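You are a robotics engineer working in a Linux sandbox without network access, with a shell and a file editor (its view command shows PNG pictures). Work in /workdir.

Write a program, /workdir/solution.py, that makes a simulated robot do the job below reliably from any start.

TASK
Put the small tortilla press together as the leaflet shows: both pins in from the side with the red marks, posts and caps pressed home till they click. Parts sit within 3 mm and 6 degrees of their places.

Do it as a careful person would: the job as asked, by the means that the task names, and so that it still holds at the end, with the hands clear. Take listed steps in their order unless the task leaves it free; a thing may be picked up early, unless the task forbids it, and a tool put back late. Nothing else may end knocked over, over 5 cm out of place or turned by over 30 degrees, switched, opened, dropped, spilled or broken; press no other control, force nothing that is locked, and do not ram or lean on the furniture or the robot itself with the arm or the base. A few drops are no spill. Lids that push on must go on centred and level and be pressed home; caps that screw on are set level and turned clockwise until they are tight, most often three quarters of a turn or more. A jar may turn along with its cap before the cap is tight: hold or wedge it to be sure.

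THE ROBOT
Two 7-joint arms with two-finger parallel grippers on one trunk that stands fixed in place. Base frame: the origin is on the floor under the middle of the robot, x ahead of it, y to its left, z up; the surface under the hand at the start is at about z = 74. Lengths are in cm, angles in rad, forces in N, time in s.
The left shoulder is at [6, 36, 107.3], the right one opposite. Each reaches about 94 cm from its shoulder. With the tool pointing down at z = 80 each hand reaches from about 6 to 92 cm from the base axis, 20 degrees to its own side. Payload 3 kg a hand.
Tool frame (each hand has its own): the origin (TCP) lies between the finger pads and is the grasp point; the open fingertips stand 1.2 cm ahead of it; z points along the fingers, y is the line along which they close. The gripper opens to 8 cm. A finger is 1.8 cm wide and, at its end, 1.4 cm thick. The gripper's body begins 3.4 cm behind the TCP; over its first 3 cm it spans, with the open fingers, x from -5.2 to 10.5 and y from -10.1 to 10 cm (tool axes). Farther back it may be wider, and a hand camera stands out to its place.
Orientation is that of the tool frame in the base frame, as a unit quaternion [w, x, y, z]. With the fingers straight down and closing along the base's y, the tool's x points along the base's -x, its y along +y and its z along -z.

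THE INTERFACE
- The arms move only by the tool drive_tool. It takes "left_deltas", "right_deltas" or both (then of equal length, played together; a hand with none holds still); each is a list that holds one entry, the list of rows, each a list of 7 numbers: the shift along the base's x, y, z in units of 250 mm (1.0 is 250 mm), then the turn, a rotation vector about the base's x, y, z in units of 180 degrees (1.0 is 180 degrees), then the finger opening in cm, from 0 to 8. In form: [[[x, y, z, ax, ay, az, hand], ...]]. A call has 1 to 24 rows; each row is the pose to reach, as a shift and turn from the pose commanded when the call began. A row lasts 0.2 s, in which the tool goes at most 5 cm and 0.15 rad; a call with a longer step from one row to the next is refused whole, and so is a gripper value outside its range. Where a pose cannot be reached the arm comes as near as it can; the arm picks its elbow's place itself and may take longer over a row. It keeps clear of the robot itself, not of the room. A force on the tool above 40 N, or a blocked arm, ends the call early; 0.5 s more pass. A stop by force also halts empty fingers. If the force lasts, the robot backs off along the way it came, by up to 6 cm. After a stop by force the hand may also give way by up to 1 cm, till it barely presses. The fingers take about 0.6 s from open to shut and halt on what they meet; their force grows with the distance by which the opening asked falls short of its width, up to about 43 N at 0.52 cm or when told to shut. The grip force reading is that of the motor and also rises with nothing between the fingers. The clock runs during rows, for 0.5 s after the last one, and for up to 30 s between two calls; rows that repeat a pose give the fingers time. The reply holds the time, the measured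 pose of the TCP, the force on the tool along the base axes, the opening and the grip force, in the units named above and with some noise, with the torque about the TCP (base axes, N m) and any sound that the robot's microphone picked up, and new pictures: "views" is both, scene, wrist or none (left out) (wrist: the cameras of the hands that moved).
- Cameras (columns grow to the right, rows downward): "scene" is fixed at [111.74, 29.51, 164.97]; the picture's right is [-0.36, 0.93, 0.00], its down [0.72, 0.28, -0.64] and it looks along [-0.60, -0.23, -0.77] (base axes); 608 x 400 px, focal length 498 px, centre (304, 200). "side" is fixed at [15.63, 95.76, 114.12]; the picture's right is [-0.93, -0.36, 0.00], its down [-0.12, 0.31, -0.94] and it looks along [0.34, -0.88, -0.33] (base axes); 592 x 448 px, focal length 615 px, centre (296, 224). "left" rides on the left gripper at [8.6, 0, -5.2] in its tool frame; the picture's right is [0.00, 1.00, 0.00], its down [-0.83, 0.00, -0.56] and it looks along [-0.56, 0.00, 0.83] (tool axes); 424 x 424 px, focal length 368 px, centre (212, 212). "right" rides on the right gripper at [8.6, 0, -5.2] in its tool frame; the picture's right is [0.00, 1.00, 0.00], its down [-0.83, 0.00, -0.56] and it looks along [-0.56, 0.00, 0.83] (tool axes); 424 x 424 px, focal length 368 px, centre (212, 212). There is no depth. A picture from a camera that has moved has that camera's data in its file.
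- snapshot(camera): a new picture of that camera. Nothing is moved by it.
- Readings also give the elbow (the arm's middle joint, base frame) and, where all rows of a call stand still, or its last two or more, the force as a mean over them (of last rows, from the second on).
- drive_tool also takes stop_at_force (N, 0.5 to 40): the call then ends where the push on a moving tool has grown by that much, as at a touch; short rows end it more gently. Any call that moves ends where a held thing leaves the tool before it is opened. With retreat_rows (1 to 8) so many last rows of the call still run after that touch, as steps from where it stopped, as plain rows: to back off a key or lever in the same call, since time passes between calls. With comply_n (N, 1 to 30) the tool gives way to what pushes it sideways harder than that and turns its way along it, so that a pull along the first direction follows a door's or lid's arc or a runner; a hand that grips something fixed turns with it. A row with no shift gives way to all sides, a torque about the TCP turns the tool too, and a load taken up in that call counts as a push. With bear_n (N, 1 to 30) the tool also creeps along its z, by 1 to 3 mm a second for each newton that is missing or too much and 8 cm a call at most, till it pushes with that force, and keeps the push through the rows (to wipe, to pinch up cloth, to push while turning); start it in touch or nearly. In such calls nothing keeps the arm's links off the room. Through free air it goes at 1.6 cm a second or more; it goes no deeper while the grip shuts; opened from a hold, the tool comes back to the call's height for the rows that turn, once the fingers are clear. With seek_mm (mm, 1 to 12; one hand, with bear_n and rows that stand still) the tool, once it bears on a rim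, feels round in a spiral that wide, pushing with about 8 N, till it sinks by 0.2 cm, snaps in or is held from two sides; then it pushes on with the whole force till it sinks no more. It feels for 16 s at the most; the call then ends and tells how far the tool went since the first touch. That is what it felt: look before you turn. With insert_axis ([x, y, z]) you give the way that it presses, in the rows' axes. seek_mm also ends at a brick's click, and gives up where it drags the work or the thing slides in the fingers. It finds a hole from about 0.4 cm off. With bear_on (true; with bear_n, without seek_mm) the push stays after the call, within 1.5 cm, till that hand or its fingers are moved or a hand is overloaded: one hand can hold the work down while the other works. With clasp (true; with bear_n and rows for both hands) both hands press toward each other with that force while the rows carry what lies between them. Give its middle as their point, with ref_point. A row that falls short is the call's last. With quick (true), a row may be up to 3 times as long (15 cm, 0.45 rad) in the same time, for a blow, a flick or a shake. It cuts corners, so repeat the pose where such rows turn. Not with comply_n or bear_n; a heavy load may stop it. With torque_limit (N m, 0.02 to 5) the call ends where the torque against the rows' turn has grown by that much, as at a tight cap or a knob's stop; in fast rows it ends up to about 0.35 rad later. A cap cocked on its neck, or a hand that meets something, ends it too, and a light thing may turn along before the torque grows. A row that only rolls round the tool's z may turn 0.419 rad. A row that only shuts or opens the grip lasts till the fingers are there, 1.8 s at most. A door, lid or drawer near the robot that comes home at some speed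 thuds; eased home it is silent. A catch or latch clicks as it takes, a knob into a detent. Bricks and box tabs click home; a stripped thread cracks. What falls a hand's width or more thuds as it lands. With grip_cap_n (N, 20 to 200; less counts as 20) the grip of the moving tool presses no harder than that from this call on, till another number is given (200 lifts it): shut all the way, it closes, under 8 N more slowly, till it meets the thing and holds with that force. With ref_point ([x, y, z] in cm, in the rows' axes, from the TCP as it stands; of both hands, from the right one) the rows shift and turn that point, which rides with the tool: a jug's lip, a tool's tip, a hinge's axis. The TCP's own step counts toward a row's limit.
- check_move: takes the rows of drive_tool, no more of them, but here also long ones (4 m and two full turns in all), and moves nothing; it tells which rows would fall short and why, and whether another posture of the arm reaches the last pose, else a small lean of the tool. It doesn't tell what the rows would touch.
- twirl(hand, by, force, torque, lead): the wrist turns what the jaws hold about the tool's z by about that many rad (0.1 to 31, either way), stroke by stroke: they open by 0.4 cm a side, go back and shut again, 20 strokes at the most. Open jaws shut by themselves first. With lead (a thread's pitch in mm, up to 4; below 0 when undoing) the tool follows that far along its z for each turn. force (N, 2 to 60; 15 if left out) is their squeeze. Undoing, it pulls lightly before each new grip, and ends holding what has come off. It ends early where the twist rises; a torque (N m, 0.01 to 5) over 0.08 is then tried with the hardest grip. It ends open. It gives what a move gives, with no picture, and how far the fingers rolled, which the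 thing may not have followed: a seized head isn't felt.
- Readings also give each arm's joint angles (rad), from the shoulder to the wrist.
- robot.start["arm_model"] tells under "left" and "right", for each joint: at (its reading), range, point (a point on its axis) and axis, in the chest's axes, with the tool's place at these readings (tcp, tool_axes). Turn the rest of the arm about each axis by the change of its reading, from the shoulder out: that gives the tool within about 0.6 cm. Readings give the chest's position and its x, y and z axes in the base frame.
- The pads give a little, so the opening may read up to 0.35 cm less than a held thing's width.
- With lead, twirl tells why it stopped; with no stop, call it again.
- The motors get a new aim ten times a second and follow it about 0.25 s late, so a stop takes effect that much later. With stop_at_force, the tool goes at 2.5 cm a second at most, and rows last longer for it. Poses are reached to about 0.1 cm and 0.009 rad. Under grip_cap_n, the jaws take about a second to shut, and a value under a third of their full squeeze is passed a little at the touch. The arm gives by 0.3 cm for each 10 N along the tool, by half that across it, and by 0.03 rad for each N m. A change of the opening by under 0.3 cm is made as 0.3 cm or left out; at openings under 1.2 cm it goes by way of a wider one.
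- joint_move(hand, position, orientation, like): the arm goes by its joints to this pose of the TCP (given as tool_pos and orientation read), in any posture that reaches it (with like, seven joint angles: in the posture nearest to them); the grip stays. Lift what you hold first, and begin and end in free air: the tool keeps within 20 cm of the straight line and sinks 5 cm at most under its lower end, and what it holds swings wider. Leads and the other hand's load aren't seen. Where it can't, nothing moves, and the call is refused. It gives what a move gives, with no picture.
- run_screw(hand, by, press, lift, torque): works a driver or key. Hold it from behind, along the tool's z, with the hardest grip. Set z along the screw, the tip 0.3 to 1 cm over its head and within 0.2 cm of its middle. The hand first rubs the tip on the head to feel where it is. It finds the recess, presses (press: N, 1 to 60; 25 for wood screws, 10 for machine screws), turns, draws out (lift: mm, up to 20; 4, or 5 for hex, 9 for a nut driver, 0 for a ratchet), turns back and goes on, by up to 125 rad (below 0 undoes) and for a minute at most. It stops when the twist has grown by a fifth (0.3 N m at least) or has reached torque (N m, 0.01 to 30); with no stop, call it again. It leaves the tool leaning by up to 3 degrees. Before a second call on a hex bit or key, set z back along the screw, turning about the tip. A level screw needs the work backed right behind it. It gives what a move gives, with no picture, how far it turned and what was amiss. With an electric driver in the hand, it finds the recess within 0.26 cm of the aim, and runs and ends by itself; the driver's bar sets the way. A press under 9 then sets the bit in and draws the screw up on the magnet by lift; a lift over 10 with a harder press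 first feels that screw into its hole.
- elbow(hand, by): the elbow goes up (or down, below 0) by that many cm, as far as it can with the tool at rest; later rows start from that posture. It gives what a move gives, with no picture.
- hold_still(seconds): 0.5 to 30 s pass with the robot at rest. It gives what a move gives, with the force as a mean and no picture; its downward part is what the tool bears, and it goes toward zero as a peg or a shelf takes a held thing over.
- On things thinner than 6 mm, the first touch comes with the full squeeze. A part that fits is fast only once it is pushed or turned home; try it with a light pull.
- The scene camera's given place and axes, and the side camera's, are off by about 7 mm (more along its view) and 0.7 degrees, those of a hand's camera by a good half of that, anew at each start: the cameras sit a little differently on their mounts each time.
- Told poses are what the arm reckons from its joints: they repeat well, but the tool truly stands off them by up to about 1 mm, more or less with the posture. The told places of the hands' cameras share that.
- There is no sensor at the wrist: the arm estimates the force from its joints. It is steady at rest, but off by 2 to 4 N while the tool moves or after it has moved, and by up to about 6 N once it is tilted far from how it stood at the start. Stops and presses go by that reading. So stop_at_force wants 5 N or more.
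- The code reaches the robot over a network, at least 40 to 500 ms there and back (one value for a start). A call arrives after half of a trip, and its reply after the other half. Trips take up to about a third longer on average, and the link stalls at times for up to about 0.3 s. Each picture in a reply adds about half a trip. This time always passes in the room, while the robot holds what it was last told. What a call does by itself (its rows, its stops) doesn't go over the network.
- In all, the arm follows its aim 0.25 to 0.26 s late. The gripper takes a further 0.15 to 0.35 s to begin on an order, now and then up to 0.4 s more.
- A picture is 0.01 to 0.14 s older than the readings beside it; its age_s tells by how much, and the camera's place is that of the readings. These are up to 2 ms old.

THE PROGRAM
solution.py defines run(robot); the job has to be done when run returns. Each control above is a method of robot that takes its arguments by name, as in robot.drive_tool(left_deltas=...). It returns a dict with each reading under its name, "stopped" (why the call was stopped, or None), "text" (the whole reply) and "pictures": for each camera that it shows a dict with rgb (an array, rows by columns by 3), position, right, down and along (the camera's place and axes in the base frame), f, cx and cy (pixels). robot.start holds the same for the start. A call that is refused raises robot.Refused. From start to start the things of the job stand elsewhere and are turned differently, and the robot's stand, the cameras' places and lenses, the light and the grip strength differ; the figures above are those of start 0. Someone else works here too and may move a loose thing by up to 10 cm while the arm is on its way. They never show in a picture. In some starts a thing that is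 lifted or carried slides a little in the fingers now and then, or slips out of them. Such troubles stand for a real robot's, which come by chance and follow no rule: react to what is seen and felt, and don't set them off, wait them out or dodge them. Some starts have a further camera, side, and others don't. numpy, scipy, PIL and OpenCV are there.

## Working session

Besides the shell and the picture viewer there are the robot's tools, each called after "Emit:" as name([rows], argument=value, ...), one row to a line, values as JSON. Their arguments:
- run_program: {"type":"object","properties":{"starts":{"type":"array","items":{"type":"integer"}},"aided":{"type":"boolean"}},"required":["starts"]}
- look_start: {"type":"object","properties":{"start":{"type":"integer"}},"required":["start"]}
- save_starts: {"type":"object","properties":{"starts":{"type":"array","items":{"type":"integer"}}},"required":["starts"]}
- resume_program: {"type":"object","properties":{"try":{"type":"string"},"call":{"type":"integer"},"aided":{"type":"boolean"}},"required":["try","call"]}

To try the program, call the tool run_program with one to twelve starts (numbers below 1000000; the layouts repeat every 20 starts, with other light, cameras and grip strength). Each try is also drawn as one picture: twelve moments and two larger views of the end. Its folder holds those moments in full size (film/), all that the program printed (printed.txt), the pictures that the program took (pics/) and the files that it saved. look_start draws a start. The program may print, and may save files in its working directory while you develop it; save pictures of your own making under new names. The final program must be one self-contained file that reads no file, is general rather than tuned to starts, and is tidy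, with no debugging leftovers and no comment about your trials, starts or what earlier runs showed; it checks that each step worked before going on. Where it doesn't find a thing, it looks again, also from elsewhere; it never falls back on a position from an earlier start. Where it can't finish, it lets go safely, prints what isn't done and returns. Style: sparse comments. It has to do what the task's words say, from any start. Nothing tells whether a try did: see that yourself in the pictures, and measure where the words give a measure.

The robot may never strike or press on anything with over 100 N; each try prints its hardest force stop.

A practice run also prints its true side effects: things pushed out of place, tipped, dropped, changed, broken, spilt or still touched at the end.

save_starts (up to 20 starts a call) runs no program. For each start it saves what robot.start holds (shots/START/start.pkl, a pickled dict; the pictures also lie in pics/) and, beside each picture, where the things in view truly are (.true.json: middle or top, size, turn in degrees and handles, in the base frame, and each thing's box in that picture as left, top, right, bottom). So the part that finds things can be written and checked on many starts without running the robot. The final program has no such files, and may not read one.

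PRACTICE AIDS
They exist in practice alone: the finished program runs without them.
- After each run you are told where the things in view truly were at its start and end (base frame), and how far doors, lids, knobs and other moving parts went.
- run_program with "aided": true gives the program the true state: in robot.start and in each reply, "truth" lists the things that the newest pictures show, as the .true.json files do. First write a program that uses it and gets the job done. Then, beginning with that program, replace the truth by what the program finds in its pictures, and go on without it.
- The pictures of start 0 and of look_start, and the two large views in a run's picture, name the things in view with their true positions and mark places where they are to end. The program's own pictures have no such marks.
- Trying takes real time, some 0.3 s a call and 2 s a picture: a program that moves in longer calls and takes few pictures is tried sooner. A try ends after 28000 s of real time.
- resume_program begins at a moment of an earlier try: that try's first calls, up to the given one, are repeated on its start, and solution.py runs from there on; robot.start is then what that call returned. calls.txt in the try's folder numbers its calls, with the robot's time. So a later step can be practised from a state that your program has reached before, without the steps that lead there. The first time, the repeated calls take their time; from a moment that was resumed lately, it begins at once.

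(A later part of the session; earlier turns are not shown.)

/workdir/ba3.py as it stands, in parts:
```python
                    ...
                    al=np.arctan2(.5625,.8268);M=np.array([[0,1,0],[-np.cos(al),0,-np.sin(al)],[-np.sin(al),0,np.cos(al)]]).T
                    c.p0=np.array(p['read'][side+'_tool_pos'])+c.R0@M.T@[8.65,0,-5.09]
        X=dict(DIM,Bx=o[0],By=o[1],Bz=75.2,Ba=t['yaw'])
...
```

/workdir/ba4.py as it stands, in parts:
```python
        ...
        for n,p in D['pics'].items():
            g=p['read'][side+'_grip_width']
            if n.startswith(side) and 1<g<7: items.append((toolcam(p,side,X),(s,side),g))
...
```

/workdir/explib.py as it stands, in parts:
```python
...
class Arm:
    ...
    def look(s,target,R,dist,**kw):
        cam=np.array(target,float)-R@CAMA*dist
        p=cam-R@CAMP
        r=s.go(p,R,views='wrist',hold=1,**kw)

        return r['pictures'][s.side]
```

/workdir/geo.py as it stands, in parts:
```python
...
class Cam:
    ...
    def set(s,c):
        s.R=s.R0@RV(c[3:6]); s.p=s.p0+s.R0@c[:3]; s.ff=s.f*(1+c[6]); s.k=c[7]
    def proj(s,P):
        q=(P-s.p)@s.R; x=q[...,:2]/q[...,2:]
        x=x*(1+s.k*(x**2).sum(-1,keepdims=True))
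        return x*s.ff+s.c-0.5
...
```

View /workdir/tmp/a.png

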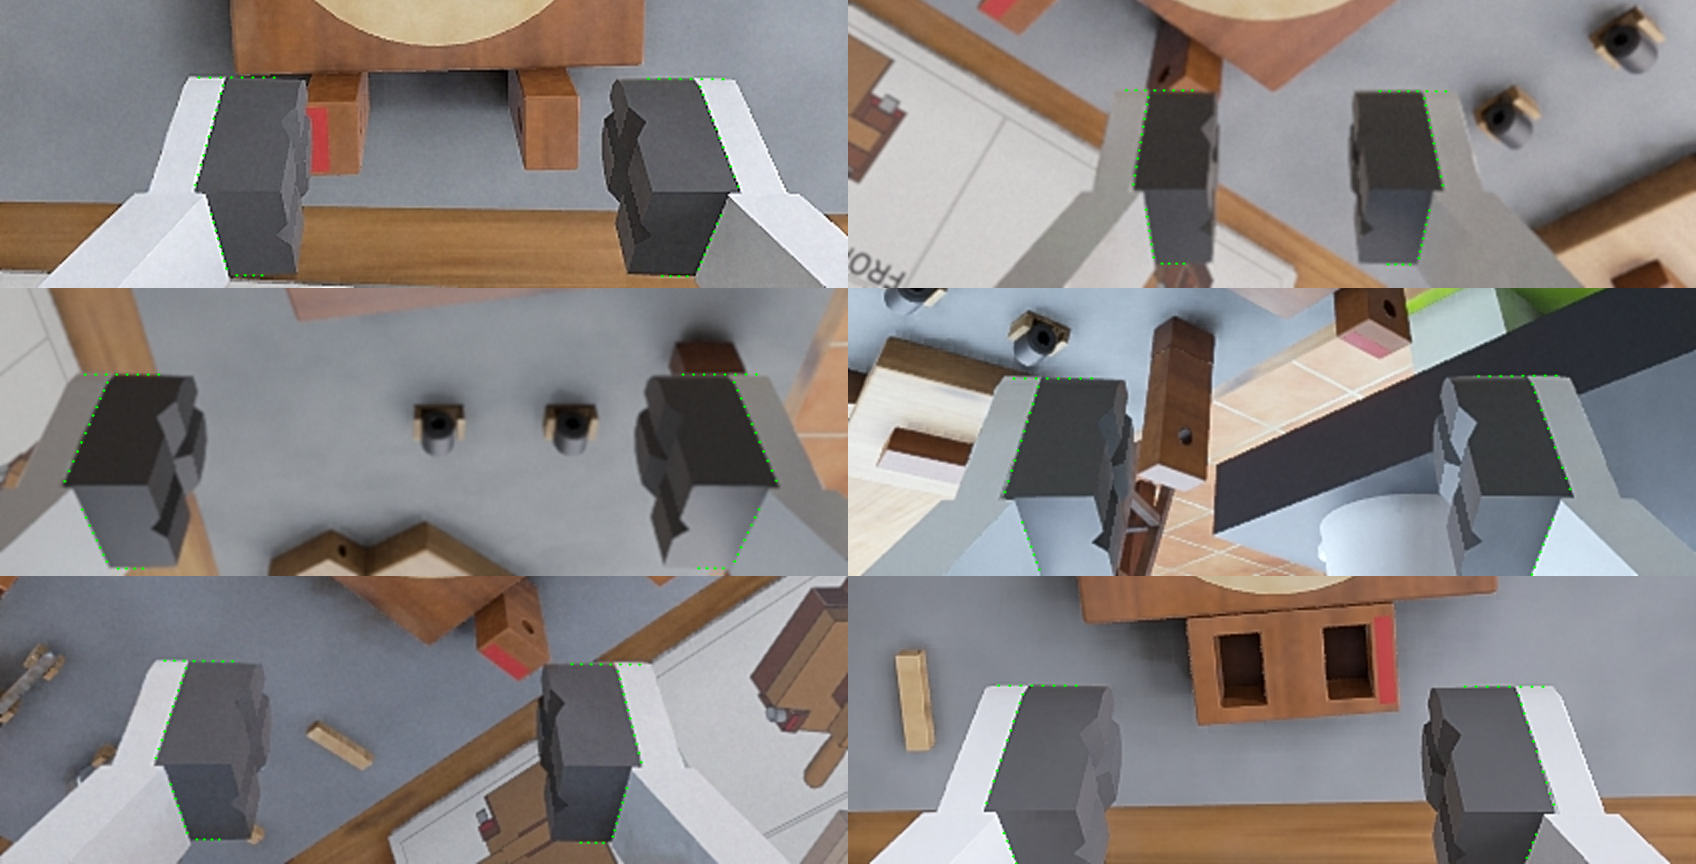

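```bash
cd /workdir; mkdir -p src; cat > src/a_shapes.py <<'E'
"""Puts the tortilla press together with two arms and their hand cameras. Lengths are in cm."""
import itertools

import cv2
import numpy as np
from scipy import fft
from scipy.spatial.transform import Rotation

inv = np.linalg.inv
norm = np.linalg.norm


# ---------------------------------------------------------------- frames

def shift(x=0.0, y=0.0, z=0.0):
    T = np.eye(4)
    T[:3, 3] = x, y, z
    return T


def twist(v):
    T = shift(*v[:3])
    T[:3, :3] = Rotation.from_rotvec(v[3:]).as_matrix()
    return T


def turn(axis, degrees):
    return twist(np.eye(6)[3 + 'xyz'.index(axis)] * np.radians(degrees))


def place(T, points):
    return np.asarray(points, float) @ T[:3, :3].T + T[:3, 3]


def moved(T, position):
    T = T.copy()
    T[:3, 3] = position
    return T


def rotvec(T):
    return Rotation.from_matrix(T[:3, :3]).as_rotvec()


def angle(A, B):
    return np.degrees(norm(rotvec(inv(A) @ B)))


def gap(A, B):
    return norm(A[:3, 3] - B[:3, 3])


def heading(v):
    return np.degrees(np.arctan2(v[1], v[0]))


def wrap(degrees):
    return (degrees + 180) % 360 - 180


# ---------------------------------------------------------------- shapes
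# An edge sample is a row: the point, the edge's direction, and a step out of the solid.

def line(a, b, out=(0, 0, 0.02), step=0.3):
    a, b = np.array(a, float), np.array(b, float)
    n = max(2, round(norm(b - a) / step) - 1)
    points = a + (b - a) * np.arange(1, n + 1)[:, None] / (n + 1)
    return np.hstack([points, np.tile((b - a) / norm(b - a), (n, 1)), np.tile(out, (n, 1))])


def ring(centre, axis, radius, side=1, count=20):
    n, u, v = np.roll(np.eye(3), -axis, axis=0)
    a = np.arange(count)[:, None] * 2 * np.pi / count
    points = np.array(centre) + radius * (np.cos(a) * u + np.sin(a) * v)
    return np.hstack([points, np.cos(a) * v - np.sin(a) * u, np.tile(0.02 * side * n, (count, 1))])


def oblong(x0, x1, y0, y1, z, step=0.3):
    corners = [(x0, y0, z), (x1, y0, z), (x1, y1, z), (x0, y1, z)]
    return np.vstack([line(corners[k - 1], corners[k], step=step) for k in range(4)])


def box_edges(box, bevel, step):
    edges = []
    for along, i, j in ((0, 1, 2), (1, 2, 0), (2, 0, 1)):
        for si, sj in itertools.product((0, 1), repeat=2):
            out, a = np.zeros(3), np.zeros(3)
            out[[i, j]] = 2 * si - 1, 2 * sj - 1
            a[[i, j]] = box[si][i], box[sj][j]
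            a -= bevel * out
            b = a.copy()
            a[along], b[along] = box[0][along], box[1][along]
            edges.append(line(a, b, out * (bevel + 0.01), step))
    return np.vstack(edges)


def ray_hits(points, eye, boxes):
    """Which of the points a box hides from the eye."""
    rays = eye - points
    rays[np.abs(rays) < 1e-9] = 1e-9
    hit = np.zeros(len(points), bool)
    for low, high in boxes:
        a, b = (low - points) / rays, (high - points) / rays
        enter, leave = np.minimum(a, b).max(1), np.maximum(a, b).min(1)
        hit |= (leave > np.maximum(enter, 0)) & (enter < 1)
    return hit


class Shape:
    """Boxes (low, high), rods (axis, from, to, radius, bevel), drawn lines and colour spots."""

    def __init__(self, boxes=(), rods=(), marks=(), spots=None, bevel=0.03, step=0.3):
        self.boxes = [np.array(b, float) for b in boxes]
        self.rods, self.spots, self.step = rods, spots or {}, step
        self.fixed = np.vstack([np.zeros((0, 9)), *marks, *(box_edges(b, bevel, step) for b in self.boxes)])
        self.cores = self.boxes + [self.rod_box(rod, 0.68, 0.1) for rod in rods]
        self.bounds = self.boxes + [self.rod_box(rod, 1.0, 0.0) for rod in rods]

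    @staticmethod
    def rod_box(rod, scale, inset):
        axis, start, end, radius, _ = rod
        box = np.array([[-radius * scale] * 3, [radius * scale] * 3])
        box[:, axis] = start + inset, end - inset
        return box

    def edges(self, eye):
        """The edge samples that an eye at this point of the shape's frame sees."""
        found = [self.fixed]
        for axis, start, end, radius, bevel in self.rods:
            n = np.eye(3)[axis]
            across = eye - n * eye[axis]
            u = across / (norm(across) + 1e-9)
            c = min(1.0, radius / (norm(across) + 1e-9))
            for side in (-1, 1):
                r = c * u + side * np.sqrt(1 - c * c) * np.cross(n, u)
                found.append(line(n * start + radius * r, n * end + radius * r, 0.02 * r, self.step))
            for side, at in ((-1, start), (1, end)):
                rim = ring(n * at, axis, radius - bevel, side, max(8, int(7 * radius / self.step)))
                facing = ((eye - rim[:, :3]) * (rim[:, :3] - n * at)).sum(1) > 0
                found.append(rim[facing | (side * (eye[axis] - at) > 0)])
        found = np.vstack(found)
        return found[~ray_hits(found[:, :3] + found[:, 6:], eye, self.cores)]


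def grid(xs, ys, z):
    return np.array([(x, y, z) for x in xs for y in ys], float)


def holes(faces, y, z):
    return [ring((x, y, z), 0, 0.39, side) for x, side in faces]


def pin_shape(tip):
    return Shape(rods=[(0, -0.8, 0.8, 0.89, 0.08), (0, 0.8, tip, 0.345, 0.17)], step=0.15,
                 spots={'grey': grid(np.linspace(-0.5, tip - 0.5, 12), [0], 0)})


BOARD_Z = 75.2
HINGE = np.array([0.0, 9.0, 3.8])
SOCKET_X, SOCKET_Y, SOCKET_TOP, SOCKET_FLOOR = 2.12, -9.8, 2.7, 1.1
POST_HEIGHT, POST_HOLE = 8.05, 6.3
PIVOT = np.array([0.0, SOCKET_Y, SOCKET_FLOOR + POST_HOLE])
LONG_TIP, SHORT_TIP = 12.1, 8.1

# Every part's x axis runs along its pin. The base has its red marks at +x and its ears at +y.
BASE = Shape(
    boxes=[((-8, -7.5, 0), (8, 7.5, 2.7)), ((-4, -12, 0), (4, -7.5, 2.7)),
           ((-5, 7.45, 0), (-3, 10.4, 5)), ((3, 7.45, 0), (5, 10.4, 5))],
    marks=[ring((0, -0.2, 2.78), 2, 6.6, count=130), *holes([(-5, -1), (-3, 1), (3, -1), (5, 1)], *HINGE[1:]),
           *(oblong(x - 0.9, x + 0.9, SOCKET_Y - 1.5, SOCKET_Y + 1.5, SOCKET_TOP, 0.2) for x in (-SOCKET_X, SOCKET_X))],
    spots={'light': grid([-4, 0, 4], [-4, 0, 4], 2.7),
           'dark': np.vstack([grid([-6.8, 6.8], [-6.4, 6.2], 2.7), grid([0], [-11, -9], 2.7), grid([-4], [8, 9.5], 5)])})
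POST = Shape(
    boxes=[((-0.85, -1.46, 0), (0.85, 1.46, POST_HEIGHT))], marks=holes([(-0.85, -1), (0.85, 1)], 0, POST_HOLE),
    spots={'dark': np.vstack([grid([-0.4, 0.4], [-0.9, 0.9], z) for z in (1, 4, 8)])}, bevel=0.01, step=0.2)
LID = Shape(
    boxes=[((-8, -7.1, 0), (8, 7.1, 1.95)), ((-2.9, 7.1, 0), (2.9, 10.17, 1.95)), ((-1.5, -3.43, 1.95), (1.5, 4.57, 3.48))],
    marks=[*holes([(-2.9, -1), (2.9, 1)], 9.1, 1.0), oblong(-1.51, 1.51, -3.44, 4.58, 1.95)],
    spots={'light': np.vstack([grid([-6.5, -4, 4, 6.5], [-5.5, 0, 5.5], 2), grid([-2, 0, 2], [8, 9.5], 2)]),
           'dark': grid([-0.8, 0.8], [-2.5, 0.5, 3.5], 3.5)})
LEVER = Shape(
    boxes=[((-1.1, -1.2, -1.1), (1.1, 18.8, 1.1))], rods=[(1, 18.8, 24.8, 1.03, 0.45)],
    marks=holes([(-1.1, -1), (1.1, 1)], 0, 0), spots={'light': grid([-0.4, 0.4], np.linspace(-0.5, 24, 12), 1)})
LONG_PIN, SHORT_PIN = pin_shape(LONG_TIP), pin_shape(SHORT_TIP)
CAP = Shape(rods=[(0, -0.8, 0.8, 0.9, 0.06)], marks=[ring((0.8, 0, 0), 0, 0.37)], step=0.12,
            spots={'black': grid([-0.5, 0, 0.5], [-0.5, 0, 0.5], 0)})


def finger_shape(opening):
    """The crisp edges of the two pads, as a hand's own camera sees them."""
    marks = []
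    for side in (-1, 1):
        y = side * (opening / 2 + np.array([0.2, 0.3, 0.8, 0.944, 1.4]))
        marks += [line((0.88, y[3], -0.59), (0.88, y[3], 0.98), step=0.08),
                  line((0.88, y[0], 0.98), (0.88, y[4], 0.98), step=0.08),
                  line((0.68, y[2], -0.59), (-0.79, y[2], -0.59), step=0.12),
                  line((-0.79, y[1], -0.59), (-0.79, y[2], -0.59), step=0.1)]
    return Shape(marks=marks)


def finger_boxes(opening):
    half = opening / 2
    boxes = [((-0.9, half, -0.6), (0.9, half + 1.42, 1.05)), ((-1.0, half + 0.8, -1.5), (1.0, half + 2.1, -0.6)),
             ((-1.1, half + 1.2, -3.4), (1.1, half + 2.7, -1.5))]
    mirrored = [((low[0], -high[1], low[2]), (high[0], -low[1], high[2])) for low, high in boxes]
    return [np.array(b) for b in boxes + mirrored]
E
cat > devlib.py <<'E'
import pickle,glob,sys
def load(*names):
    g={}
    for f in sorted(glob.glob('/workdir/src/*.py')):
        if not names or f.split('/')[-1][0] in names: exec(compile(open(f).read(),f,'exec'),g)
    return g
E
cat > tmp/col.py <<'E'
import sys; sys.path.insert(0,'/workdir')
from devlib import *
globals().update(load('a'))
from geo import Cam
import collections
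X3=pickle.load(open('tmp/X3.pkl','rb'))
A=collections.defaultdict(list)
for s in (0,1,2,3,5,7,10,13):
    D=pickle.load(open(f'runs/004_start{s}/exp3.pkl','rb'))
    for n,p in D['pics'].items():
        c=Cam(p,'R');X=X3[s,p['side'],'cam'];c.set(np.array([X['R'+str(i)] for i in range(6)]+[0,0]))
        im=np.log(cv2.GaussianBlur(p['rgb'].astype(np.float32),(0,0),1)+8)
        q=im[:300].reshape(-1,3);m=(np.abs(q[:,0]-q[:,2])<0.3)&(np.abs(2*q[:,1]-q[:,0]-q[:,2])<0.2)&(q[:,1]>4.1)&(q[:,1]<5.4)
        ref=np.median(q[m],0);im-=ref;A['ref'].append([ref[0]-ref[1],ref[1]-ref[2],ref[1]])
        for t in D['truth']:
            T=shift(*t['centre'])@turn('z',t['yaw']);nm=t['name'].split()[-1]
            S={'base':dict(disc=[(0,0,.2),(3,3,.2)],base=[(7,-5.5,.2),(-7,6.5,.2)]),'lid':dict(lid=[(5,0,.2),(-5,0,.2)],rib=[(0,0,1.8)]),'post':dict(post=[(0,0,0),(0,0,4)]),'lever':dict(lever=[(0,0,.5),(0,-6,.5)]),'cap':dict(cap=[(0,0,.3)]),'pin':dict(pin=[(0,0,0)]),'board':dict(board=[(20,-14,.1),(-20,14,.1)],table=[(46,0,-1),(-46,-10,-1)])}.get(nm,{})
            for k,P in S.items():
                for u in c.proj(place(T,P)):
                    if 5<u[0]<418 and 5<u[1]<300:
                        v=im[int(u[1]+.5),int(u[0]+.5)];A[k].append([v[0]-v[1],v[1]-v[2],v[1]])
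np.set_printoptions(precision=2,suppress=True,linewidth=200)
for k,v in A.items():
    v=np.array(v);q=(2,10,50,90,98);print(f'{k:6}',len(v),'r-g',np.percentile(v[:,0],q),'g-b',np.percentile(v[:,1],q),'lum',np.percentile(v[:,2],q),'hue',np.percentile(v[:,0]/np.maximum(v[:,0]+v[:,1],.1),q))
E
python3 tmp/col.py
```

```text
ref    144 r-g [-0.11 -0.07 -0.03 -0.    0.01] g-b [-0.09 -0.08 -0.05 -0.02 -0.01] lum [4.74 4.8  4.92 5.08 5.13] hue [-1.13 -0.71 -0.25 -0.03  0.11]
base   245 r-g [0.1  0.22 0.38 0.43 0.46] g-b [0.04 0.09 0.31 0.44 0.48] lum [-0.57 -0.5  -0.38 -0.02  0.14] hue [0.48 0.49 0.55 0.66 0.74]
pin    37 r-g [0.   0.01 0.04 0.05 0.06] g-b [0.   0.02 0.03 0.06 0.06] lum [-0.23 -0.12  0.12  0.32  0.35] hue [0.05 0.11 0.38 0.51 0.56]
post   135 r-g [0.29 0.33 0.4  0.48 0.52] g-b [0.16 0.22 0.37 0.49 0.54] lum [-1.14 -1.02 -0.36 -0.2  -0.08] hue [0.46 0.48 0.54 0.62 0.67]
board  47 r-g [-0.09 -0.01  0.    0.43  0.46] g-b [-0.03 -0.02  0.    0.39  0.46] lum [-0.5  -0.38  0.01  0.17  0.2 ] hue [-0.91 -0.11  0.01  0.51  0.57]
table  21 r-g [0.16 0.21 0.31 0.33 0.33] g-b [0.17 0.29 0.4  0.47 0.47] lum [-0.29 -0.29 -0.16  0.15  0.26] hue [0.38 0.39 0.42 0.45 0.53]
disc   258 r-g [0.03 0.11 0.14 0.17 0.19] g-b [0.14 0.19 0.27 0.3  0.31] lum [0.12 0.16 0.24 0.32 0.35] hue [0.16 0.32 0.34 0.38 0.42]
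cap    74 r-g [-0.08  0.01  0.03  0.05  0.07] g-b [-0.15 -0.04 -0.01  0.01  0.03] lum [-1.2  -1.05 -0.47 -0.13 -0.05] hue [-0.82  0.07  0.3   0.51  0.63]
lid    23 r-g [0.15 0.16 0.18 0.22 0.23] g-b [0.13 0.17 0.3  0.36 0.37] lum [0.07 0.09 0.18 0.28 0.32] hue [0.35 0.36 0.38 0.5  0.55]
rib    12 r-g [0.28 0.3  0.34 0.39 0.39] g-b [0.11 0.16 0.25 0.33 0.35] lum [-0.3  -0.29 -0.16 -0.1  -0.01] hue [0.53 0.54 0.58 0.69 0.72]
lever  23 r-g [0.2  0.21 0.25 0.28 0.28] g-b [0.33 0.34 0.36 0.38 0.44] lum [-0.06 -0.02  0.05  0.1   0.11] hue [0.36 0.37 0.39 0.42 0.43]
```

```bash
cd /workdir; sed -i '/^from scipy import fft$/d' src/a_shapes.py; cat > src/b_vision.py <<'E'


# ---------------------------------------------------------------- pictures

CAMERA = shift(8.65, 0, -5.09) @ turn('y', -34.23) @ turn('z', 90)
OPPONENT = np.array([[0.33, 0.34, 0.33], [1, -1, 0], [0.4, 0.4, -0.8]], np.float32)


def ramp(value, zero, one):
    return np.clip((value - zero) / (one - zero), 0, 1)


def pick_pixels(image, uv, how=cv2.INTER_LINEAR):
    uv = uv.astype(np.float32)
    return cv2.remap(image, uv[..., 0], uv[..., 1], how, borderMode=cv2.BORDER_REPLICATE)


class View:
    """A hand camera's picture, with the pose of that hand and what may stand in the way."""

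    def __init__(self, hand, reply, blockers=()):
        picture = reply['pictures'][hand.side]
        axes = np.array([picture[k] for k in ('right', 'down', 'along')], float).T
        self.hand, self.rgb, self.opening = hand, picture['rgb'], reply[hand.side + '_grip_width']
        self.tool = shift(*reply[hand.side + '_tool_pos'])
        self.tool[:3, :3] = Rotation.from_matrix(axes @ CAMERA[:3, :3].T).as_matrix()
        self.focal, self.centre = picture['f'], np.array([picture['cx'], picture['cy']]) - 0.5
        self.blockers = [(hand, finger_boxes(self.opening), self.tool), *blockers]
        self.image = cv2.GaussianBlur(self.rgb.astype(np.float32), (0, 0), 0.6) @ OPPONENT.T
        self.slopes = np.gradient(self.image, axis=(1, 0))
        self.colours = self.colour_classes()

    @property
    def camera(self):
        return self.tool @ self.hand.mount

    def colour_classes(self):
        log = np.log(cv2.GaussianBlur(self.rgb.astype(np.float32), (0, 0), 1.0) + 8)
        r, g, b = log[:300].reshape(-1, 3).T
        neutral = (abs(r - b + 0.08) < 0.2) & (abs(2 * g - r - b) < 0.2) & (g > 4.1) & (g < 5.4)
        white = np.median(np.c_[r, g, b][neutral], 0) if neutral.sum() > 3000 else np.array([4.89, 4.92, 4.97])
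        r, g, b = np.moveaxis(log - white.astype(np.float32), 2, 0)
        hue, grey = (r - g) / np.maximum(r - b, 0.1), ramp(abs(r - b), 0.25, 0.12)
        return {'dark': ramp(r - g, 0.17, 0.28) * ramp(hue, 0.43, 0.5), 'grey': grey,
                'light': ramp(r - b, 0.15, 0.28) * ramp(r - g, 0.36, 0.27) * ramp(g, -0.35, -0.1),
                'black': grey * ramp(g, -0.1, -0.45)}

    def project(self, points):
        local = place(inv(self.camera), points)
        return local[..., :2] / np.maximum(local[..., 2:], 1e-3) * self.focal + self.centre

    def sees(self, points, subject=None, margin=4):
        uv = self.project(points)
        seen = ((uv > margin) & (uv < np.array(self.rgb.shape[1::-1]) - 1 - margin)).all(1)
        for owner, boxes, pose in self.blockers:
            if owner is not subject and seen.any():
                back = inv(pose)
                seen[seen] = ~ray_hits(place(back, points[seen]), place(back, self.camera[:3, 3]), boxes)
        return seen

    def measure(self, shape, pose, reach, subject=None):
        """For each edge sample in view: its point, how far the picture's edge lies from it (pixels),
        how strong that edge is, and how the pixel distance changes as the point moves."""
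        camera = self.camera
        samples = shape.edges(place(inv(pose), camera[:3, 3]))
        samples = samples[self.sees(place(pose, samples[:, :3] + samples[:, 6:]), subject)]
        points = place(pose, samples[:, :3])
        uv = self.project(points)
        tangent = self.project(points + 0.01 * samples[:, 3:6] @ pose[:3, :3].T) - uv
        keep = norm(tangent, axis=1) > 0.02
        if not keep.any():
            return np.zeros((0, 3)), np.zeros(0), np.zeros(0), np.zeros((0, 3))
        points, uv, tangent = points[keep], uv[keep], tangent[keep] / norm(tangent[keep], axis=1, keepdims=True)
        normal = tangent[:, ::-1] * [-1, 1]
        offsets = np.arange(-reach - 0.5, reach + 0.6, 0.5)
        path = uv[:, None] + normal[:, None] * offsets[:, None]
        gx, gy = (sum(pick_pixels(s, path + k * tangent[:, None], cv2.INTER_CUBIC) for k in (-1, 0, 1)) / 3
                  for s in self.slopes)
        across, along = (norm(gx * d[:, :1, None] + gy * d[:, 1:, None], axis=2) for d in (normal, tangent))
        peak = (across[:, 1:-1] >= across[:, :-2]) & (across[:, 1:-1] > across[:, 2:])
        strength = np.maximum(across - along, 0)[:, 1:-1] * peak
        best = (np.sqrt(strength) * np.exp(-0.5 * (offsets[1:-1] / reach) ** 2)).argmax(1)
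        rows = np.arange(len(points))
        a, b, c = (across[rows, best + k] for k in range(3))
        miss = offsets[best + 1] + np.clip(0.25 * (a - c) / np.minimum(a - 2 * b + c, -1e-6), -0.25, 0.25)
        depth = place(inv(camera), points)[:, 2:]
        slope = np.c_[normal * self.focal, -((uv - self.centre) * normal).sum(1)] / depth
        return points, miss, ramp(strength[rows, best], 1.0, 8.0), slope @ camera[:3, :3].T


def twist_slopes(points, slopes, frame):
    return np.hstack([slopes @ frame[:3, :3], np.cross(points - frame[:3, 3], slopes) @ frame[:3, :3]])


def robust_step(J, miss, weight, reach, spread, so_far):
    stiffness = 1 / np.maximum(spread, 1e-6) ** 2
    step = np.zeros(J.shape[1])
    for scale in (1.0, 0.6, 0.4, 0.3, 0.25, 0.25):
        w = weight / (1 + ((J @ step - miss) / (scale * reach)) ** 2) ** 1.5 * min(1, 2 / reach)
        step = np.linalg.solve(J.T @ (J * w[:, None]) + np.diag(stiffness), J.T @ (w * miss) - stiffness * so_far)
    return step


def spread(x, y, z, rx, ry, rz):
    return np.r_[x, y, z, np.radians([rx, ry, rz])]


def support(miss, weight):
    return float(np.mean(weight * np.exp(-0.5 * (miss / 0.8) ** 2))) if len(miss) >= 12 else 0.0


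def fit(shape, pose, views, freedom, reaches=(6, 4, 3, 2, 2), subject=None, carriers=None, pivot=None):
    """Moves the pose till the shape's edges lie on those of the views; returns it and how well they do.
    With carriers, the pose counts from these frames, one a view. Freedom is in the axes of the pivot."""
    carriers = carriers or [np.eye(4)] * len(views)
    pivot = shift(*pose[:3, 3]) if pivot is None else pivot
    first, total = pose, np.zeros(6)
    for k, reach in enumerate((*reaches, 2)):
        found = [v.measure(shape, c @ pose, reach, subject) for v, c in zip(views, carriers)]
        miss, weight = (np.concatenate([f[i] for f in found]) for i in (1, 2))
        if len(miss) < 12 or k == len(reaches):
            return pose, support(miss, weight)
        here = pivot @ shift(*total[:3])
        J = np.vstack([twist_slopes(f[0], f[3], c @ here) for f, c in zip(found, carriers)])
        total += robust_step(J, miss, weight, reach, freedom, total)
        pose = pivot @ twist(total) @ inv(pivot) @ first


def calibrate(hand, views, base):
    """Finds how the camera sits on the hand, from the fingers and the base. Returns the base's pose and the fit."""
    freedom = np.r_[spread(0.5, 0.5, 0.5, 0.5, 0.5, 0.5), spread(3, 3, 0.3, 0.05, 0.05, 10), [0.03] * 3 * len(views)]
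    total, first = np.zeros(len(freedom)), base
    for reach, finger_reach in ((14, 0), (10, 0), (7, 0), (5, 14), (4, 8), (3, 5), (2, 3), (2, 2)):
        rows, misses, weights = [], [], []
        for k, view in enumerate(views):
            own = slice(12 + 3 * k, 15 + 3 * k)
            targets = [(BASE, shift(*total[own]) @ base, reach, None)]
            if finger_reach:
                targets.append((finger_shape(view.opening), view.tool, finger_reach, hand))
            for shape, pose, width, subject in targets:
                points, miss, weight, slopes = view.measure(shape, pose, width, subject)
                J = np.zeros((len(miss), len(total)))
                J[:, :6] = -twist_slopes(points, slopes, view.camera)
                if shape is BASE:
                    J[:, 6:12], J[:, own] = twist_slopes(points, slopes, shift(*base[:3, 3])), slopes
                rows.append(J)
                misses.append(miss)
                weights.append(weight)
        miss, weight = np.concatenate(misses), np.concatenate(weights)
        total += robust_step(np.vstack(rows), miss, weight, max(reach, finger_reach / 2), freedom, total)
        hand.mount = CAMERA @ twist(total[:6])
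        base = shift(*first[:3, 3]) @ twist(total[6:12]) @ moved(first, 0)
    return base, support(miss, weight)


def colour_match(shape, pose, views, subject=None):
    shares = []
    for name, spots in shape.spots.items():
        points = place(pose, spots)
        values = [pick_pixels(v.colours[name], v.project(points)[None])[0][v.sees(points, subject)] for v in views]
        values = np.concatenate(values)
        shares += [values.mean()] if len(values) else []
    return float(np.mean(shares)) if shares else 0.0


class Plan:
    """The views laid flat on level planes over a part of the table, for searching it."""
    CELL, BINS = 0.2, 12

    def __init__(self, views, low, high):
        self.views, self.planes = views, {}
        self.xs, self.ys = (np.arange(low[k], high[k], self.CELL) for k in range(2))

    def plane(self, height):
        if height not in self.planes:
            x, y = np.meshgrid(self.xs, self.ys, indexing='ij')
            points = np.dstack([x, y, np.full_like(x, height)])
            count, layers = np.zeros(x.shape, np.float32), {}
            for view in self.views:
                coarse = points[::4, ::4]
                seen = view.sees(coarse.reshape(-1, 3), view.subject, 8).reshape(coarse.shape[:2])
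                seen = np.kron(seen, np.ones((4, 4), np.float32))[:len(x), :x.shape[1]]
                uv = view.project(points)
                blur = max(0.3, 0.4 * self.CELL * view.focal / norm(view.camera[2, 3] - height))
                gx, gy = np.gradient(pick_pixels(cv2.GaussianBlur(view.image, (0, 0), blur), uv), axis=(0, 1))
                c, s = (gy * gy - gx * gx).sum(2), -2 * (gx * gy).sum(2)
                size = np.hypot(c, s) + 1e-6
                gain = ramp(np.sqrt(size), 2, 10) / size
                new = {k: gain * np.maximum(c * np.cos(a) + s * np.sin(a), 0) ** 2 / size
                       for k, a in enumerate(np.arange(self.BINS) * 2 * np.pi / self.BINS)}
                new.update({name: pick_pixels(image, uv) for name, image in view.colours.items()})
                for key, layer in new.items():
                    layers[key] = layers.get(key, 0) + seen * layer.astype(np.float32)
                count += seen
            self.planes[height] = {key: cv2.GaussianBlur(layer / np.maximum(count, 1), (0, 0), 0.7)
                                   for key, layer in layers.items()}
        return self.planes[height]

    def search(self, shape, rest, count):
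        """The likeliest poses of a shape that rests like this, turned any way about the vertical."""
        samples = shape.edges(place(inv(rest), [0, 0, 1000]))
        points, directions = place(rest, samples[:, :3]), samples[:, 3:6] @ rest[:3, :3].T
        chosen = np.flatnonzero((abs(directions[:, 2]) < 0.5) & (points[:, 2] > BOARD_Z + 0.5))
        chosen = chosen[np.linspace(0, len(chosen) - 1, min(len(chosen), 70)).astype(int)]
        probes = [(points[k], heading(directions[k]), 1 / len(chosen)) for k in chosen]
        probes += [(point, name, 0.5 / len(spots) / len(shape.spots))
                   for name, spots in shape.spots.items() for point in place(rest, spots)]
        middle = np.mean([p[0] for p in probes], 0) * [1, 1, 0]
        radius = max(norm((p[0] - middle)[:2]) for p in probes)
        pad = int(radius / self.CELL) + 2
        nx, ny = len(self.xs) - 2 * pad, len(self.ys) - 2 * pad
        peaks = []
        for yaw in np.arange(0, 360, min(10.0, np.degrees(0.5 / radius))):
            spin, score = turn('z', yaw) @ shift(*-middle), np.zeros((nx, ny), np.float32)
            for point, kind, share in probes:
                key = kind if isinstance(kind, str) else round((kind + yaw) * self.BINS / 180) % self.BINS
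                i, j = np.round(place(spin, point)[:2] / self.CELL).astype(int) + pad
                layer = self.plane(BOARD_Z + 0.45 * round((point[2] - BOARD_Z) / 0.45))[key]
                score += np.float32(share) * layer[i:i + nx, j:j + ny]
            for _ in range(3):
                i, j = np.unravel_index(score.argmax(), score.shape)
                at = shift(self.xs[i + pad], self.ys[j + pad], 0)
                peaks.append((score[i, j], yaw, at, at @ spin @ rest))
                score[max(0, i - 8):i + 9, max(0, j - 8):j + 9] = 0
        best = []
        for peak in sorted(peaks, key=lambda p: -p[0]):
            if len(best) < count and all(gap(peak[2], b[2]) > 1.5 or abs(wrap(peak[1] - b[1])) > 60 for b in best):
                best.append(peak)
        return [(peak[3], float(peak[0])) for peak in best]
E
sed -i 's/view.sees(coarse.reshape(-1, 3), view.subject, 8)/view.sees(coarse.reshape(-1, 3), self.subject, 8)/; s/def __init__(self, views, low, high):/def __init__(self, views, low, high, subject=None):/; s/self.views, self.planes = views, {}/self.views, self.subject, self.planes = views, subject, {}/' src/b_vision.py
cat > tmp/t1.py <<'E'
import sys,time; sys.path.insert(0,'/workdir')
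from devlib import *
globals().update(load('a','b'))
np.set_printoptions(precision=2,suppress=True,linewidth=200)
class H:
    def __init__(s,side): s.side=side; s.mount=CAMERA
def truepose(t):
    T=shift(*t['centre'])@turn('z',t['yaw']);n=t['name']
    return {'press base':T@shift(0,.8,-2.5),'press lid':T@shift(0,-1.53,-1.72),'press post':T@shift(0,0,-4.03),'press lever':T@shift(0,-11.8,0),
      'long hinge pin':T@turn('z',-90)@shift(-5.65),'short lever pin':T@turn('z',-90)@shift(-3.65),'pin cap':T@turn('z',-90)}.get(n)
SH={'press base':(BASE,0),'press lid':(LID,0),'press post':(POST,0),'press lever':(LEVER,1.5),'long hinge pin':(LONG_PIN,1.0),'short lever pin':(SHORT_PIN,1.0),'pin cap':(CAP,1.2)}
def data(s):
    D=pickle.load(open(f'runs/004_start{s}/exp3.pkl','rb'));hs={k:H(k) for k in('left','right')}
    V={n:View(hs[p['side']],{**p['read'],'pictures':{p['side']:p}}) for n,p in D['pics'].items()}
    return D,hs,V
if __name__=='__main__':
  for s in map(int,sys.argv[1:]):
    D,hs,V=data(s);ov=[V[f'o{i}'] for i in range(4)]
    t0=time.time();c=Plan(ov[1:3],(5,-45),(95,65)).search(BASE,shift(z=BOARD_Z),3);tb=truepose([t for t in D['truth'] if t['name']=='press base'][0])
    print(s,'base',[(round(q,2),round(gap(T,tb),2),round(angle(T,tb))) for T,q in c],'%.1fs'%(time.time()-t0))
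    for side,h in hs.items():
        B,q=calibrate(h,[V[f'{side}{i}'] for i in(1,2,3,6)],c[0][0]);d=inv(CAMERA)@h.mount
        print('  ',side,'%.2f'%q,d[:3,3],rotvec(d)*1000,B[:3,3]-tb[:3,3])
    P=Plan(ov,(5,-70),(95,85))
    for n,(sh,z) in SH.items():
        if sh is BASE: continue
        t0=time.time();o=[];tr=[truepose(t) for t in D['truth'] if t['name']==n]
        for T,q in P.search(sh,shift(z=BOARD_Z+z),6):
            T,e=fit(sh,T,ov,spread(2,2,.4 if sh is LEVER else .1,*([3,3] if sh is LEVER else [.1,.1]),10));col=colour_match(sh,T,ov)
            o.append((round(e*col,2),round(q,2),round(e,2),round(float(min(gap(T,t) for t in tr)),2),round(min(angle(T,t) for t in tr))))
        print('  ',n[-9:],sorted(o)[::-1][:5 if sh in(POST,CAP) else 3],'%.1fs'%(time.time()-t0))
E
python3 tmp/t1.py 0 7 10
```

```text
0 base [(1.12, np.float64(0.36), 1), (0.91, np.float64(0.36), 178), (0.73, np.float64(0.49), 87)] 1.5s
   left 0.83 [0.02 0.29 0.51] [ 2.31  2.87 -4.73] [ 0.02 -0.05  0.08]
   right 0.87 [-0.5   0.31  0.21] [-2.42  3.27 -2.52] [ 0.07 -0.04  0.12]
   press lid [(0.73, 1.16, 0.73, 0.11, 0), (0.45, 0.91, 0.58, 0.11, 180), (0.28, 0.76, 0.37, 3.02, 180)] 2.6s
   ress post [(0.86, 1.2, 0.86, 0.18, 180), (0.86, 1.2, 0.86, 0.18, 0), (0.79, 1.25, 0.8, 0.15, 180), (0.79, 1.25, 0.8, 0.15, 0), (0.23, 1.06, 0.28, 13.17, 174)] 2.2s
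   ess lever [(0.4, 1.12, 0.7, 44.12, 172), (0.4, 1.12, 0.7, 44.07, 172), (0.38, 1.12, 0.69, 42.4, 172)] 2.3s
   hinge pin [(0.53, 1.14, 0.55, 0.1, 1), (0.49, 1.07, 0.49, 31.7, 179), (0.43, 1.08, 0.43, 33.54, 176)] 1.0s
   lever pin [(0.44, 1.08, 0.46, 7.24, 1), (0.39, 1.07, 0.4, 12.58, 178), (0.39, 1.07, 0.39, 33.05, 1)] 0.8s
   pin cap [(0.56, 1.0, 0.66, 0.03, 177), (0.54, 1.05, 0.64, 0.06, 179), (0.53, 0.93, 0.62, 0.02, 1), (0.51, 0.98, 0.61, 0.06, 0), (0.45, 0.96, 0.52, 0.11, 89)] 0.4s
7 base [(1.08, np.float64(0.41), 1), (0.83, np.float64(0.26), 180), (0.74, np.float64(1.72), 1)] 1.5s
   left 0.88 [ 0.05 -0.01  0.57] [-6.99 -4.34 -0.63] [-0.01 -0.    0.03]
   right 0.81 [ 0.08 -0.09 -0.38] [4.13 2.9  1.96] [ 0.06 -0.04  0.13]
   press lid [(0.87, 1.24, 0.87, 0.07, 0), (0.61, 0.98, 0.74, 0.09, 180), (0.34, 0.75, 0.42, 3.04, 0)] 2.4s
   ress post [(0.85, 1.14, 0.89, 0.07, 179), (0.85, 1.14, 0.89, 0.07, 1), (0.72, 1.14, 0.77, 0.15, 179), (0.72, 1.14, 0.77, 0.15, 1), (0.5, 1.27, 0.5, 13.75, 171)] 1.7s
   ess lever [(0.69, 1.16, 0.72, 0.37, 6), (0.62, 1.03, 0.66, 1.56, 7), (0.53, 1.06, 0.56, 23.55, 179)] 1.9s
   hinge pin [(0.54, 1.13, 0.55, 0.23, 1), (0.5, 1.15, 0.5, 26.85, 179), (0.47, 1.16, 0.47, 28.19, 179)] 0.9s
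   lever pin [(0.52, 1.1, 0.52, 0.2, 2), (0.44, 1.09, 0.44, 12.51, 179), (0.41, 1.11, 0.41, 31.73, 179)] 0.7s
   pin cap [(0.63, 1.09, 0.71, 0.12, 178), (0.63, 1.09, 0.7, 0.08, 178), (0.61, 1.07, 0.68, 0.08, 2), (0.6, 1.07, 0.67, 0.09, 2), (0.58, 1.07, 0.65, 0.21, 94)] 0.4s
10 base [(1.01, np.float64(0.61), 1), (0.81, np.float64(0.56), 180), (0.75, np.float64(1.31), 1)] 1.3s
   left 0.85 [ 0.24 -0.13  0.14] [-3.6   9.07  0.6 ] [-0.04  0.03  0.04]
   right 0.88 [-0.41 -0.23  0.44] [ 5.05 -1.86 -7.83] [-0.    0.09  0.07]
   press lid [(0.79, 1.16, 0.79, 0.1, 0), (0.51, 0.94, 0.61, 0.14, 180), (0.29, 0.69, 0.36, 1.38, 180)] 1.9s
   ress post [(0.69, 1.1, 0.79, 0.18, 179), (0.69, 1.1, 0.79, 0.18, 1), (0.66, 1.11, 0.81, 0.16, 178), (0.66, 1.11, 0.81, 0.16, 2), (0.33, 1.18, 0.36, 9.99, 171)] 1.3s
   ess lever [(0.85, 1.18, 0.86, 0.46, 2), (0.66, 1.07, 0.71, 1.62, 3), (0.55, 1.09, 0.56, 23.66, 178)] 1.5s
   hinge pin [(0.54, 1.13, 0.61, 0.3, 0), (0.47, 1.1, 0.47, 43.28, 178), (0.46, 1.1, 0.46, 42.0, 178)] 0.8s
   lever pin [(0.5, 1.1, 0.52, 7.18, 0), (0.46, 1.1, 0.47, 7.42, 4), (0.37, 1.07, 0.37, 37.82, 6)] 0.6s
   pin cap [(0.59, 1.03, 0.62, 0.05, 4), (0.58, 1.08, 0.62, 0.02, 176), (0.57, 1.0, 0.61, 0.04, 86), (0.53, 1.07, 0.57, 0.06, 91), (0.49, 1.0, 0.53, 0.02, 87)] 0.3s
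```

```bash
cd /workdir; cat > src/c_motion.py <<'E'


# ---------------------------------------------------------------- arms

DOWN = turn('y', 180)
HAND_BOXES = [np.array(b, float) for b in (
    ((-2.4, -10.2, -10), (2.4, 10.2, -3.4)), ((-5.3, -1.8, -8.8), (-2.4, 1.8, -4.6)),
    ((6.4, -1.8, -8.2), (10.6, 1.8, -3.8)), ((2.4, -0.8, -10), (6.4, 0.8, -6)),
    ((-6, -8, -17), (6, 8, -10)), ((-5.5, -5.5, -30), (5.5, 5.5, -17)))]


def lean_and_yaw(T):
    """Splits a tool's attitude into its lean from straight down and its turn about the vertical."""
    axis = np.cross([0, 0, -1], T[:3, 2])
    lean = axis / (norm(axis) + 1e-12) * np.arctan2(norm(axis), -T[2, 2])
    return lean, heading(-Rotation.from_rotvec(-lean).apply(T[:3, 0]))


def aimed(point, yaw, lean, distance):
    """The tool pose whose camera looks at the point from this far."""
    T = turn('z', yaw) @ turn('y', -lean) @ DOWN
    camera = T @ CAMERA
    return moved(T, point - camera[:3, 2] * distance - camera[:3, 3])


class Hand:
    def __init__(self, robot, side, log):
        self.robot, self.side, self.log = robot, side, log
        self.sign = 1 if side == 'left' else -1
        self.shoulder = np.array(robot.start['chest position']) + robot.start['arm_model'][side]['point'][0]
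        self.mount, self.asked, self.part = CAMERA, self.opening, None

    def read(self, name):
        return np.array(self.log[-1][f'{self.side}_{name}'], float)

    @property
    def pose(self):
        T = shift(*self.read('tool_pos'))
        T[:3, :3] = Rotation.from_quat(np.roll(self.read('orientation'), -1)).as_matrix()
        return T

    @property
    def opening(self):
        return float(self.read('grip_width'))

    def wrist(self, T):
        return place(T, [0, 0, -20.7]) - self.shoulder

    def yaw_in_range(self, T, joint7=-45.0):
        """The yaw, counted in the full turn that lies nearest to this angle of the last joint."""
        middle = heading(self.wrist(T)) + self.sign * joint7
        return middle + wrap(lean_and_yaw(T)[1] - middle)

    def strain(self, T):
        """0 for an easy pose, 1 at about the arm's limits."""
        roll = abs(self.yaw_in_range(T) - heading(self.wrist(T)) + 45 * self.sign)
        reach = norm(self.wrist(T))
        return max(0, (roll - 110) / 52, (reach - 68) / 11, (38 - reach) / 9)

    def path(self, goals, step, swing=0.135):
        """Poses from here through the goals, turning the way that the wrist can."""
        T = self.pose
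        state = np.r_[T[:3, 3], lean_and_yaw(T)[0], np.radians(self.yaw_in_range(T, np.degrees(self.read('joint angles')[6])))]
        poses = []
        for goal in goals:
            change = np.r_[goal[:3, 3], lean_and_yaw(goal)[0], np.radians(self.yaw_in_range(goal))] - state
            n = int(max(norm(change[:3]) / step, (norm(change[3:6]) + abs(change[6])) / swing)) + 1
            for k in range(1, n + 1):
                s = state + change * k / n
                poses.append(twist(s[:6]) @ turn('z', np.degrees(s[6])) @ DOWN)
            state = state + change
        return poses

    def rows(self, poses, start):
        return [[[*map(float, (T[:3, 3] - start[:3, 3]) / 25), *map(float, rotvec(T @ inv(start)) / np.pi), self.asked]
                 for T in poses]]

    def drive(self, poses, start, **options):
        reply = self.robot.drive_tool(**{self.side + '_deltas': self.rows(poses, start)}, **options)
        self.log.append(reply)
        return reply

    def can_reach(self, *goals):
        poses = self.path(goals, 100, 1.2)
        if len(poses) > 24:
            return False
        try:
            reply = self.robot.check_move(**{self.side + '_deltas': self.rows(poses, self.pose)})
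        except self.robot.Refused:
            return False
        return 'fall short' not in reply['text']

    def move(self, *goals, step=4.0, picture=False, **options):
        """Drives through the goals; tells whether the hand got there."""
        start, poses = self.pose, self.path(goals, step)
        while poses:
            now, poses = poses[:20], poses[20:]
            if not poses and picture:
                now, options = now + now[-1:], {**options, 'views': 'wrist'}
            if self.drive(now, start, **options)['stopped'] or gap(self.pose, now[-1]) > 1.5:
                return False
            start = now[-1]
        return gap(self.pose, goals[-1]) < 0.5 and angle(self.pose, goals[-1]) < 2.5

    def slide(self, by, step=1.0, **options):
        """A straight move from the pose last asked for."""
        start = self.pose
        return self.move(shift(*by) @ start, step=step, **options)

    def stay(self, rows=2, **options):
        return self.drive([self.pose] * rows, self.pose, **options)

    def grip(self, opening, **options):
        self.asked = float(opening)
        return self.stay(3, **options)
E
cat > dev_exp.py <<'E'
import pickle
np.set_printoptions(precision=2,suppress=True,linewidth=200)
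def truepose(t):
    T=shift(*t['centre'])@turn('z',t['yaw']);n=t['name']
    return {'press base':T@shift(0,.8,-2.5),'press lid':T@shift(0,-1.53,-1.72),'press post':T@shift(0,0,-4.03),'press lever':T@shift(0,-11.8,0),
      'long hinge pin':T@turn('z',-90)@shift(-5.65),'short lever pin':T@turn('z',-90)@shift(-3.65),'pin cap':T@turn('z',-90)}.get(n)
FLAT=spread(2,2,.3,.05,.05,10)
def tell(h,msg):
    r=h.log[-1];extra=[l for l in r['text'].split('\n') if not l.startswith(('left_','right_','chest','time','left j','right j'))]
    print(f"[{len(h.log)-1}] {msg}: {h.side} at {h.pose[:3,3]} F {h.read('ft_force')} w {h.opening} gf {h.read('finger_force')} stop={r['stopped']} {[e[:260] for e in extra if not e.startswith(('truth','stopped'))]}")
def shot(h,*goals,**k):
    if goals: h.move(*goals,picture=True,**k)
    else: h.stay(1,views='wrist')
    return View(h,h.log[-1])
def up(T,z): return moved(T,[T[0,3],T[1,3],z])
def park(h): h.move(up(h.pose,max(h.pose[2,3],97)),shift(42,52*h.sign,103)@DOWN)
def setup(robot):
    log=[robot.start];return Hand(robot,'left',log),Hand(robot,'right',log)
E
cat > exp4.py <<'E'
def run(robot):
    L,R=setup(robot)
    tr=robot.start['truth'];get=lambda n:sorted([truepose(t) for t in tr if t['name']==n],key=lambda T:T[1,3])
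    B=get('press base')[0];Bs={}
    for h,o in((R,L),(L,R)):
        park(o);vs=[]
        for yaw,lean,g in((0,-25,4),(45,-5,2),(90,0,6),(-45,-5,4)):
            h.asked=g;vs.append(shot(h,aimed(B[:3,3]+[0,0,2.5],-yaw*h.sign,lean,28)))
        Bs[h.side],q=calibrate(h,vs,B);print(h.side,q,Bs[h.side][:3,3])
    pickle.dump((L.mount,R.mount,Bs),open('cal.pkl','wb'))
    # fingertip touch on the base
    L.asked=3.0;T=Bs['left']@shift(0,0,2.78)@turn('z',90)@DOWN
    L.move(T@shift(z=-3));tell(L,'above disc');L.slide([0,0,-3],stop_at_force=6);tell(L,'touch');print('tip',(inv(T)@L.pose)[:3,3])
    L.stay(3);tell(L,'rest')
    for k in range(3): L.slide([0,0,0.1]);L.stay(3);tell(L,'up')
    L.slide([0,0,15],4)
    for h,o,P,sx in((L,R,get('press post')[1],-1),(R,L,get('press post')[0],1)):
        park(o);h.asked=4.5
        G=shift(z=POST_HEIGHT-0.7)@turn('z',90)@DOWN
        v=shot(h,up(P@G,96),shift(z=7)@P@G);P,q=fit(POST,P,[v],spread(1,1,.05,.05,.05,10));print('post',q,P[:3,3])
        h.move(P@G,step=1.5);tell(h,'at post');h.grip(0);tell(h,'grip');H=inv(h.pose)@P
        h.slide([0,0,12],3);goal=B@shift(sx*SOCKET_X,SOCKET_Y,SOCKET_FLOOR)
        hover=shift(z=2.2)@goal@inv(H);v=shot(h,up(hover,96),hover)
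        H2,q=fit(POST,H,[v],spread(.3,.1,.3,.5,3,.5),carriers=[v.tool],pivot=np.eye(4));print('held',q,H[:3,3],H2[:3,3],np.degrees(rotvec(H2@inv(H))))
        v.blockers.append((None,POST.cores,v.tool@H2));B,q=fit(BASE,B,[v],FLAT);print('base',q,B[:3,3])
        goal=B@shift(sx*SOCKET_X,SOCKET_Y,SOCKET_FLOOR);hover=shift(z=2.0)@goal@inv(H2)
        for k in range(3): h.move(hover);print('  off',(h.pose-hover)[:3,3],np.degrees(rotvec(h.pose@inv(hover))))
        h.slide([0,0,-2.5],0.3,stop_at_force=8);tell(h,'down');print('post at',(inv(B)@h.pose@H2)[:3,3])
        for f in(12,20,30):
            h.stay(8,bear_n=f);tell(h,f'bear {f}');print('post at',(inv(B)@h.pose@H2)[:3,3])
        h.stay(3);tell(h,'after');h.grip(2.5);tell(h,'open');h.slide([0,0,10],2)
        v=shot(h);T,q=fit(POST,goal,[v],spread(.5,.5,.5,2,2,2));B,_=fit(BASE,B,[v],FLAT);print('seated',q,(inv(B)@T)[:3,3],np.degrees(rotvec(inv(B)@T)))
    park(R)
    h=L;h.asked=5.5;D=get('press lid')[0];G=shift(0,0.57,3.2)@turn('z',-90)@DOWN
    v=shot(h,aimed(B[:3,3]+[0,0,2.5],-170,0,22));B,q=fit(BASE,B,[v],FLAT)
    v=shot(h,up(D@G,97),shift(z=14)@D@G);D,q=fit(LID,D,[v],FLAT);print('lid',q,D[:3,3])
    h.move(D@G,step=1.5);h.grip(0);tell(h,'grip');H=inv(h.pose)@D;h.slide([0,0,14],3)
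    goal=B@shift(0,-0.1,2.8);hover=shift(z=3)@goal@inv(H);v=shot(h,up(hover,92),hover,step=3);tell(h,'hover')
    H2,q=fit(LID,H,[v],spread(.3,.1,.3,.5,3,.5),carriers=[v.tool],pivot=np.eye(4));print('held',q,H[:3,3],H2[:3,3],np.degrees(rotvec(H2@inv(H))))
    w=shot(R,aimed(place(B,[0,3,4]),80,10,32));tell(R,'watch');w.blockers+=[(0,HAND_BOXES+finger_boxes(3),h.pose)]
    D2,q=fit(LID,h.pose@H2,[w],spread(.5,.5,.5,2,2,2));w.blockers.append((None,LID.cores,D2));B2,q2=fit(BASE,B,[w],FLAT)
    print('watch',q,q2,(inv(B2)@D2)[:3,3],np.degrees(rotvec(inv(B2)@D2)),'own',(inv(B)@h.pose@H2)[:3,3])
    h.move(shift(z=2.7)@B2@shift(0,-0.1,2.8)@inv(D2)@h.pose);h.slide([0,0,-3.2],0.4,stop_at_force=7);tell(h,'lid down')
    h.grip(4.5);h.slide([0,0,12],3);park(h)
    w=shot(R,aimed(place(B,[0,3,4]),80,-10,26));D2,q=fit(LID,goal,[w],spread(.5,.5,.5,2,2,2));w.blockers.append((None,LID.cores,D2));B2,q2=fit(BASE,B,[w],FLAT)
    print('lid placed',q,q2,(inv(B2)@D2)[:3,3],np.degrees(rotvec(inv(B2)@D2)))
E
cat src/*.py dev_exp.py exp4.py > solution.py
```

```text
(no output)
```

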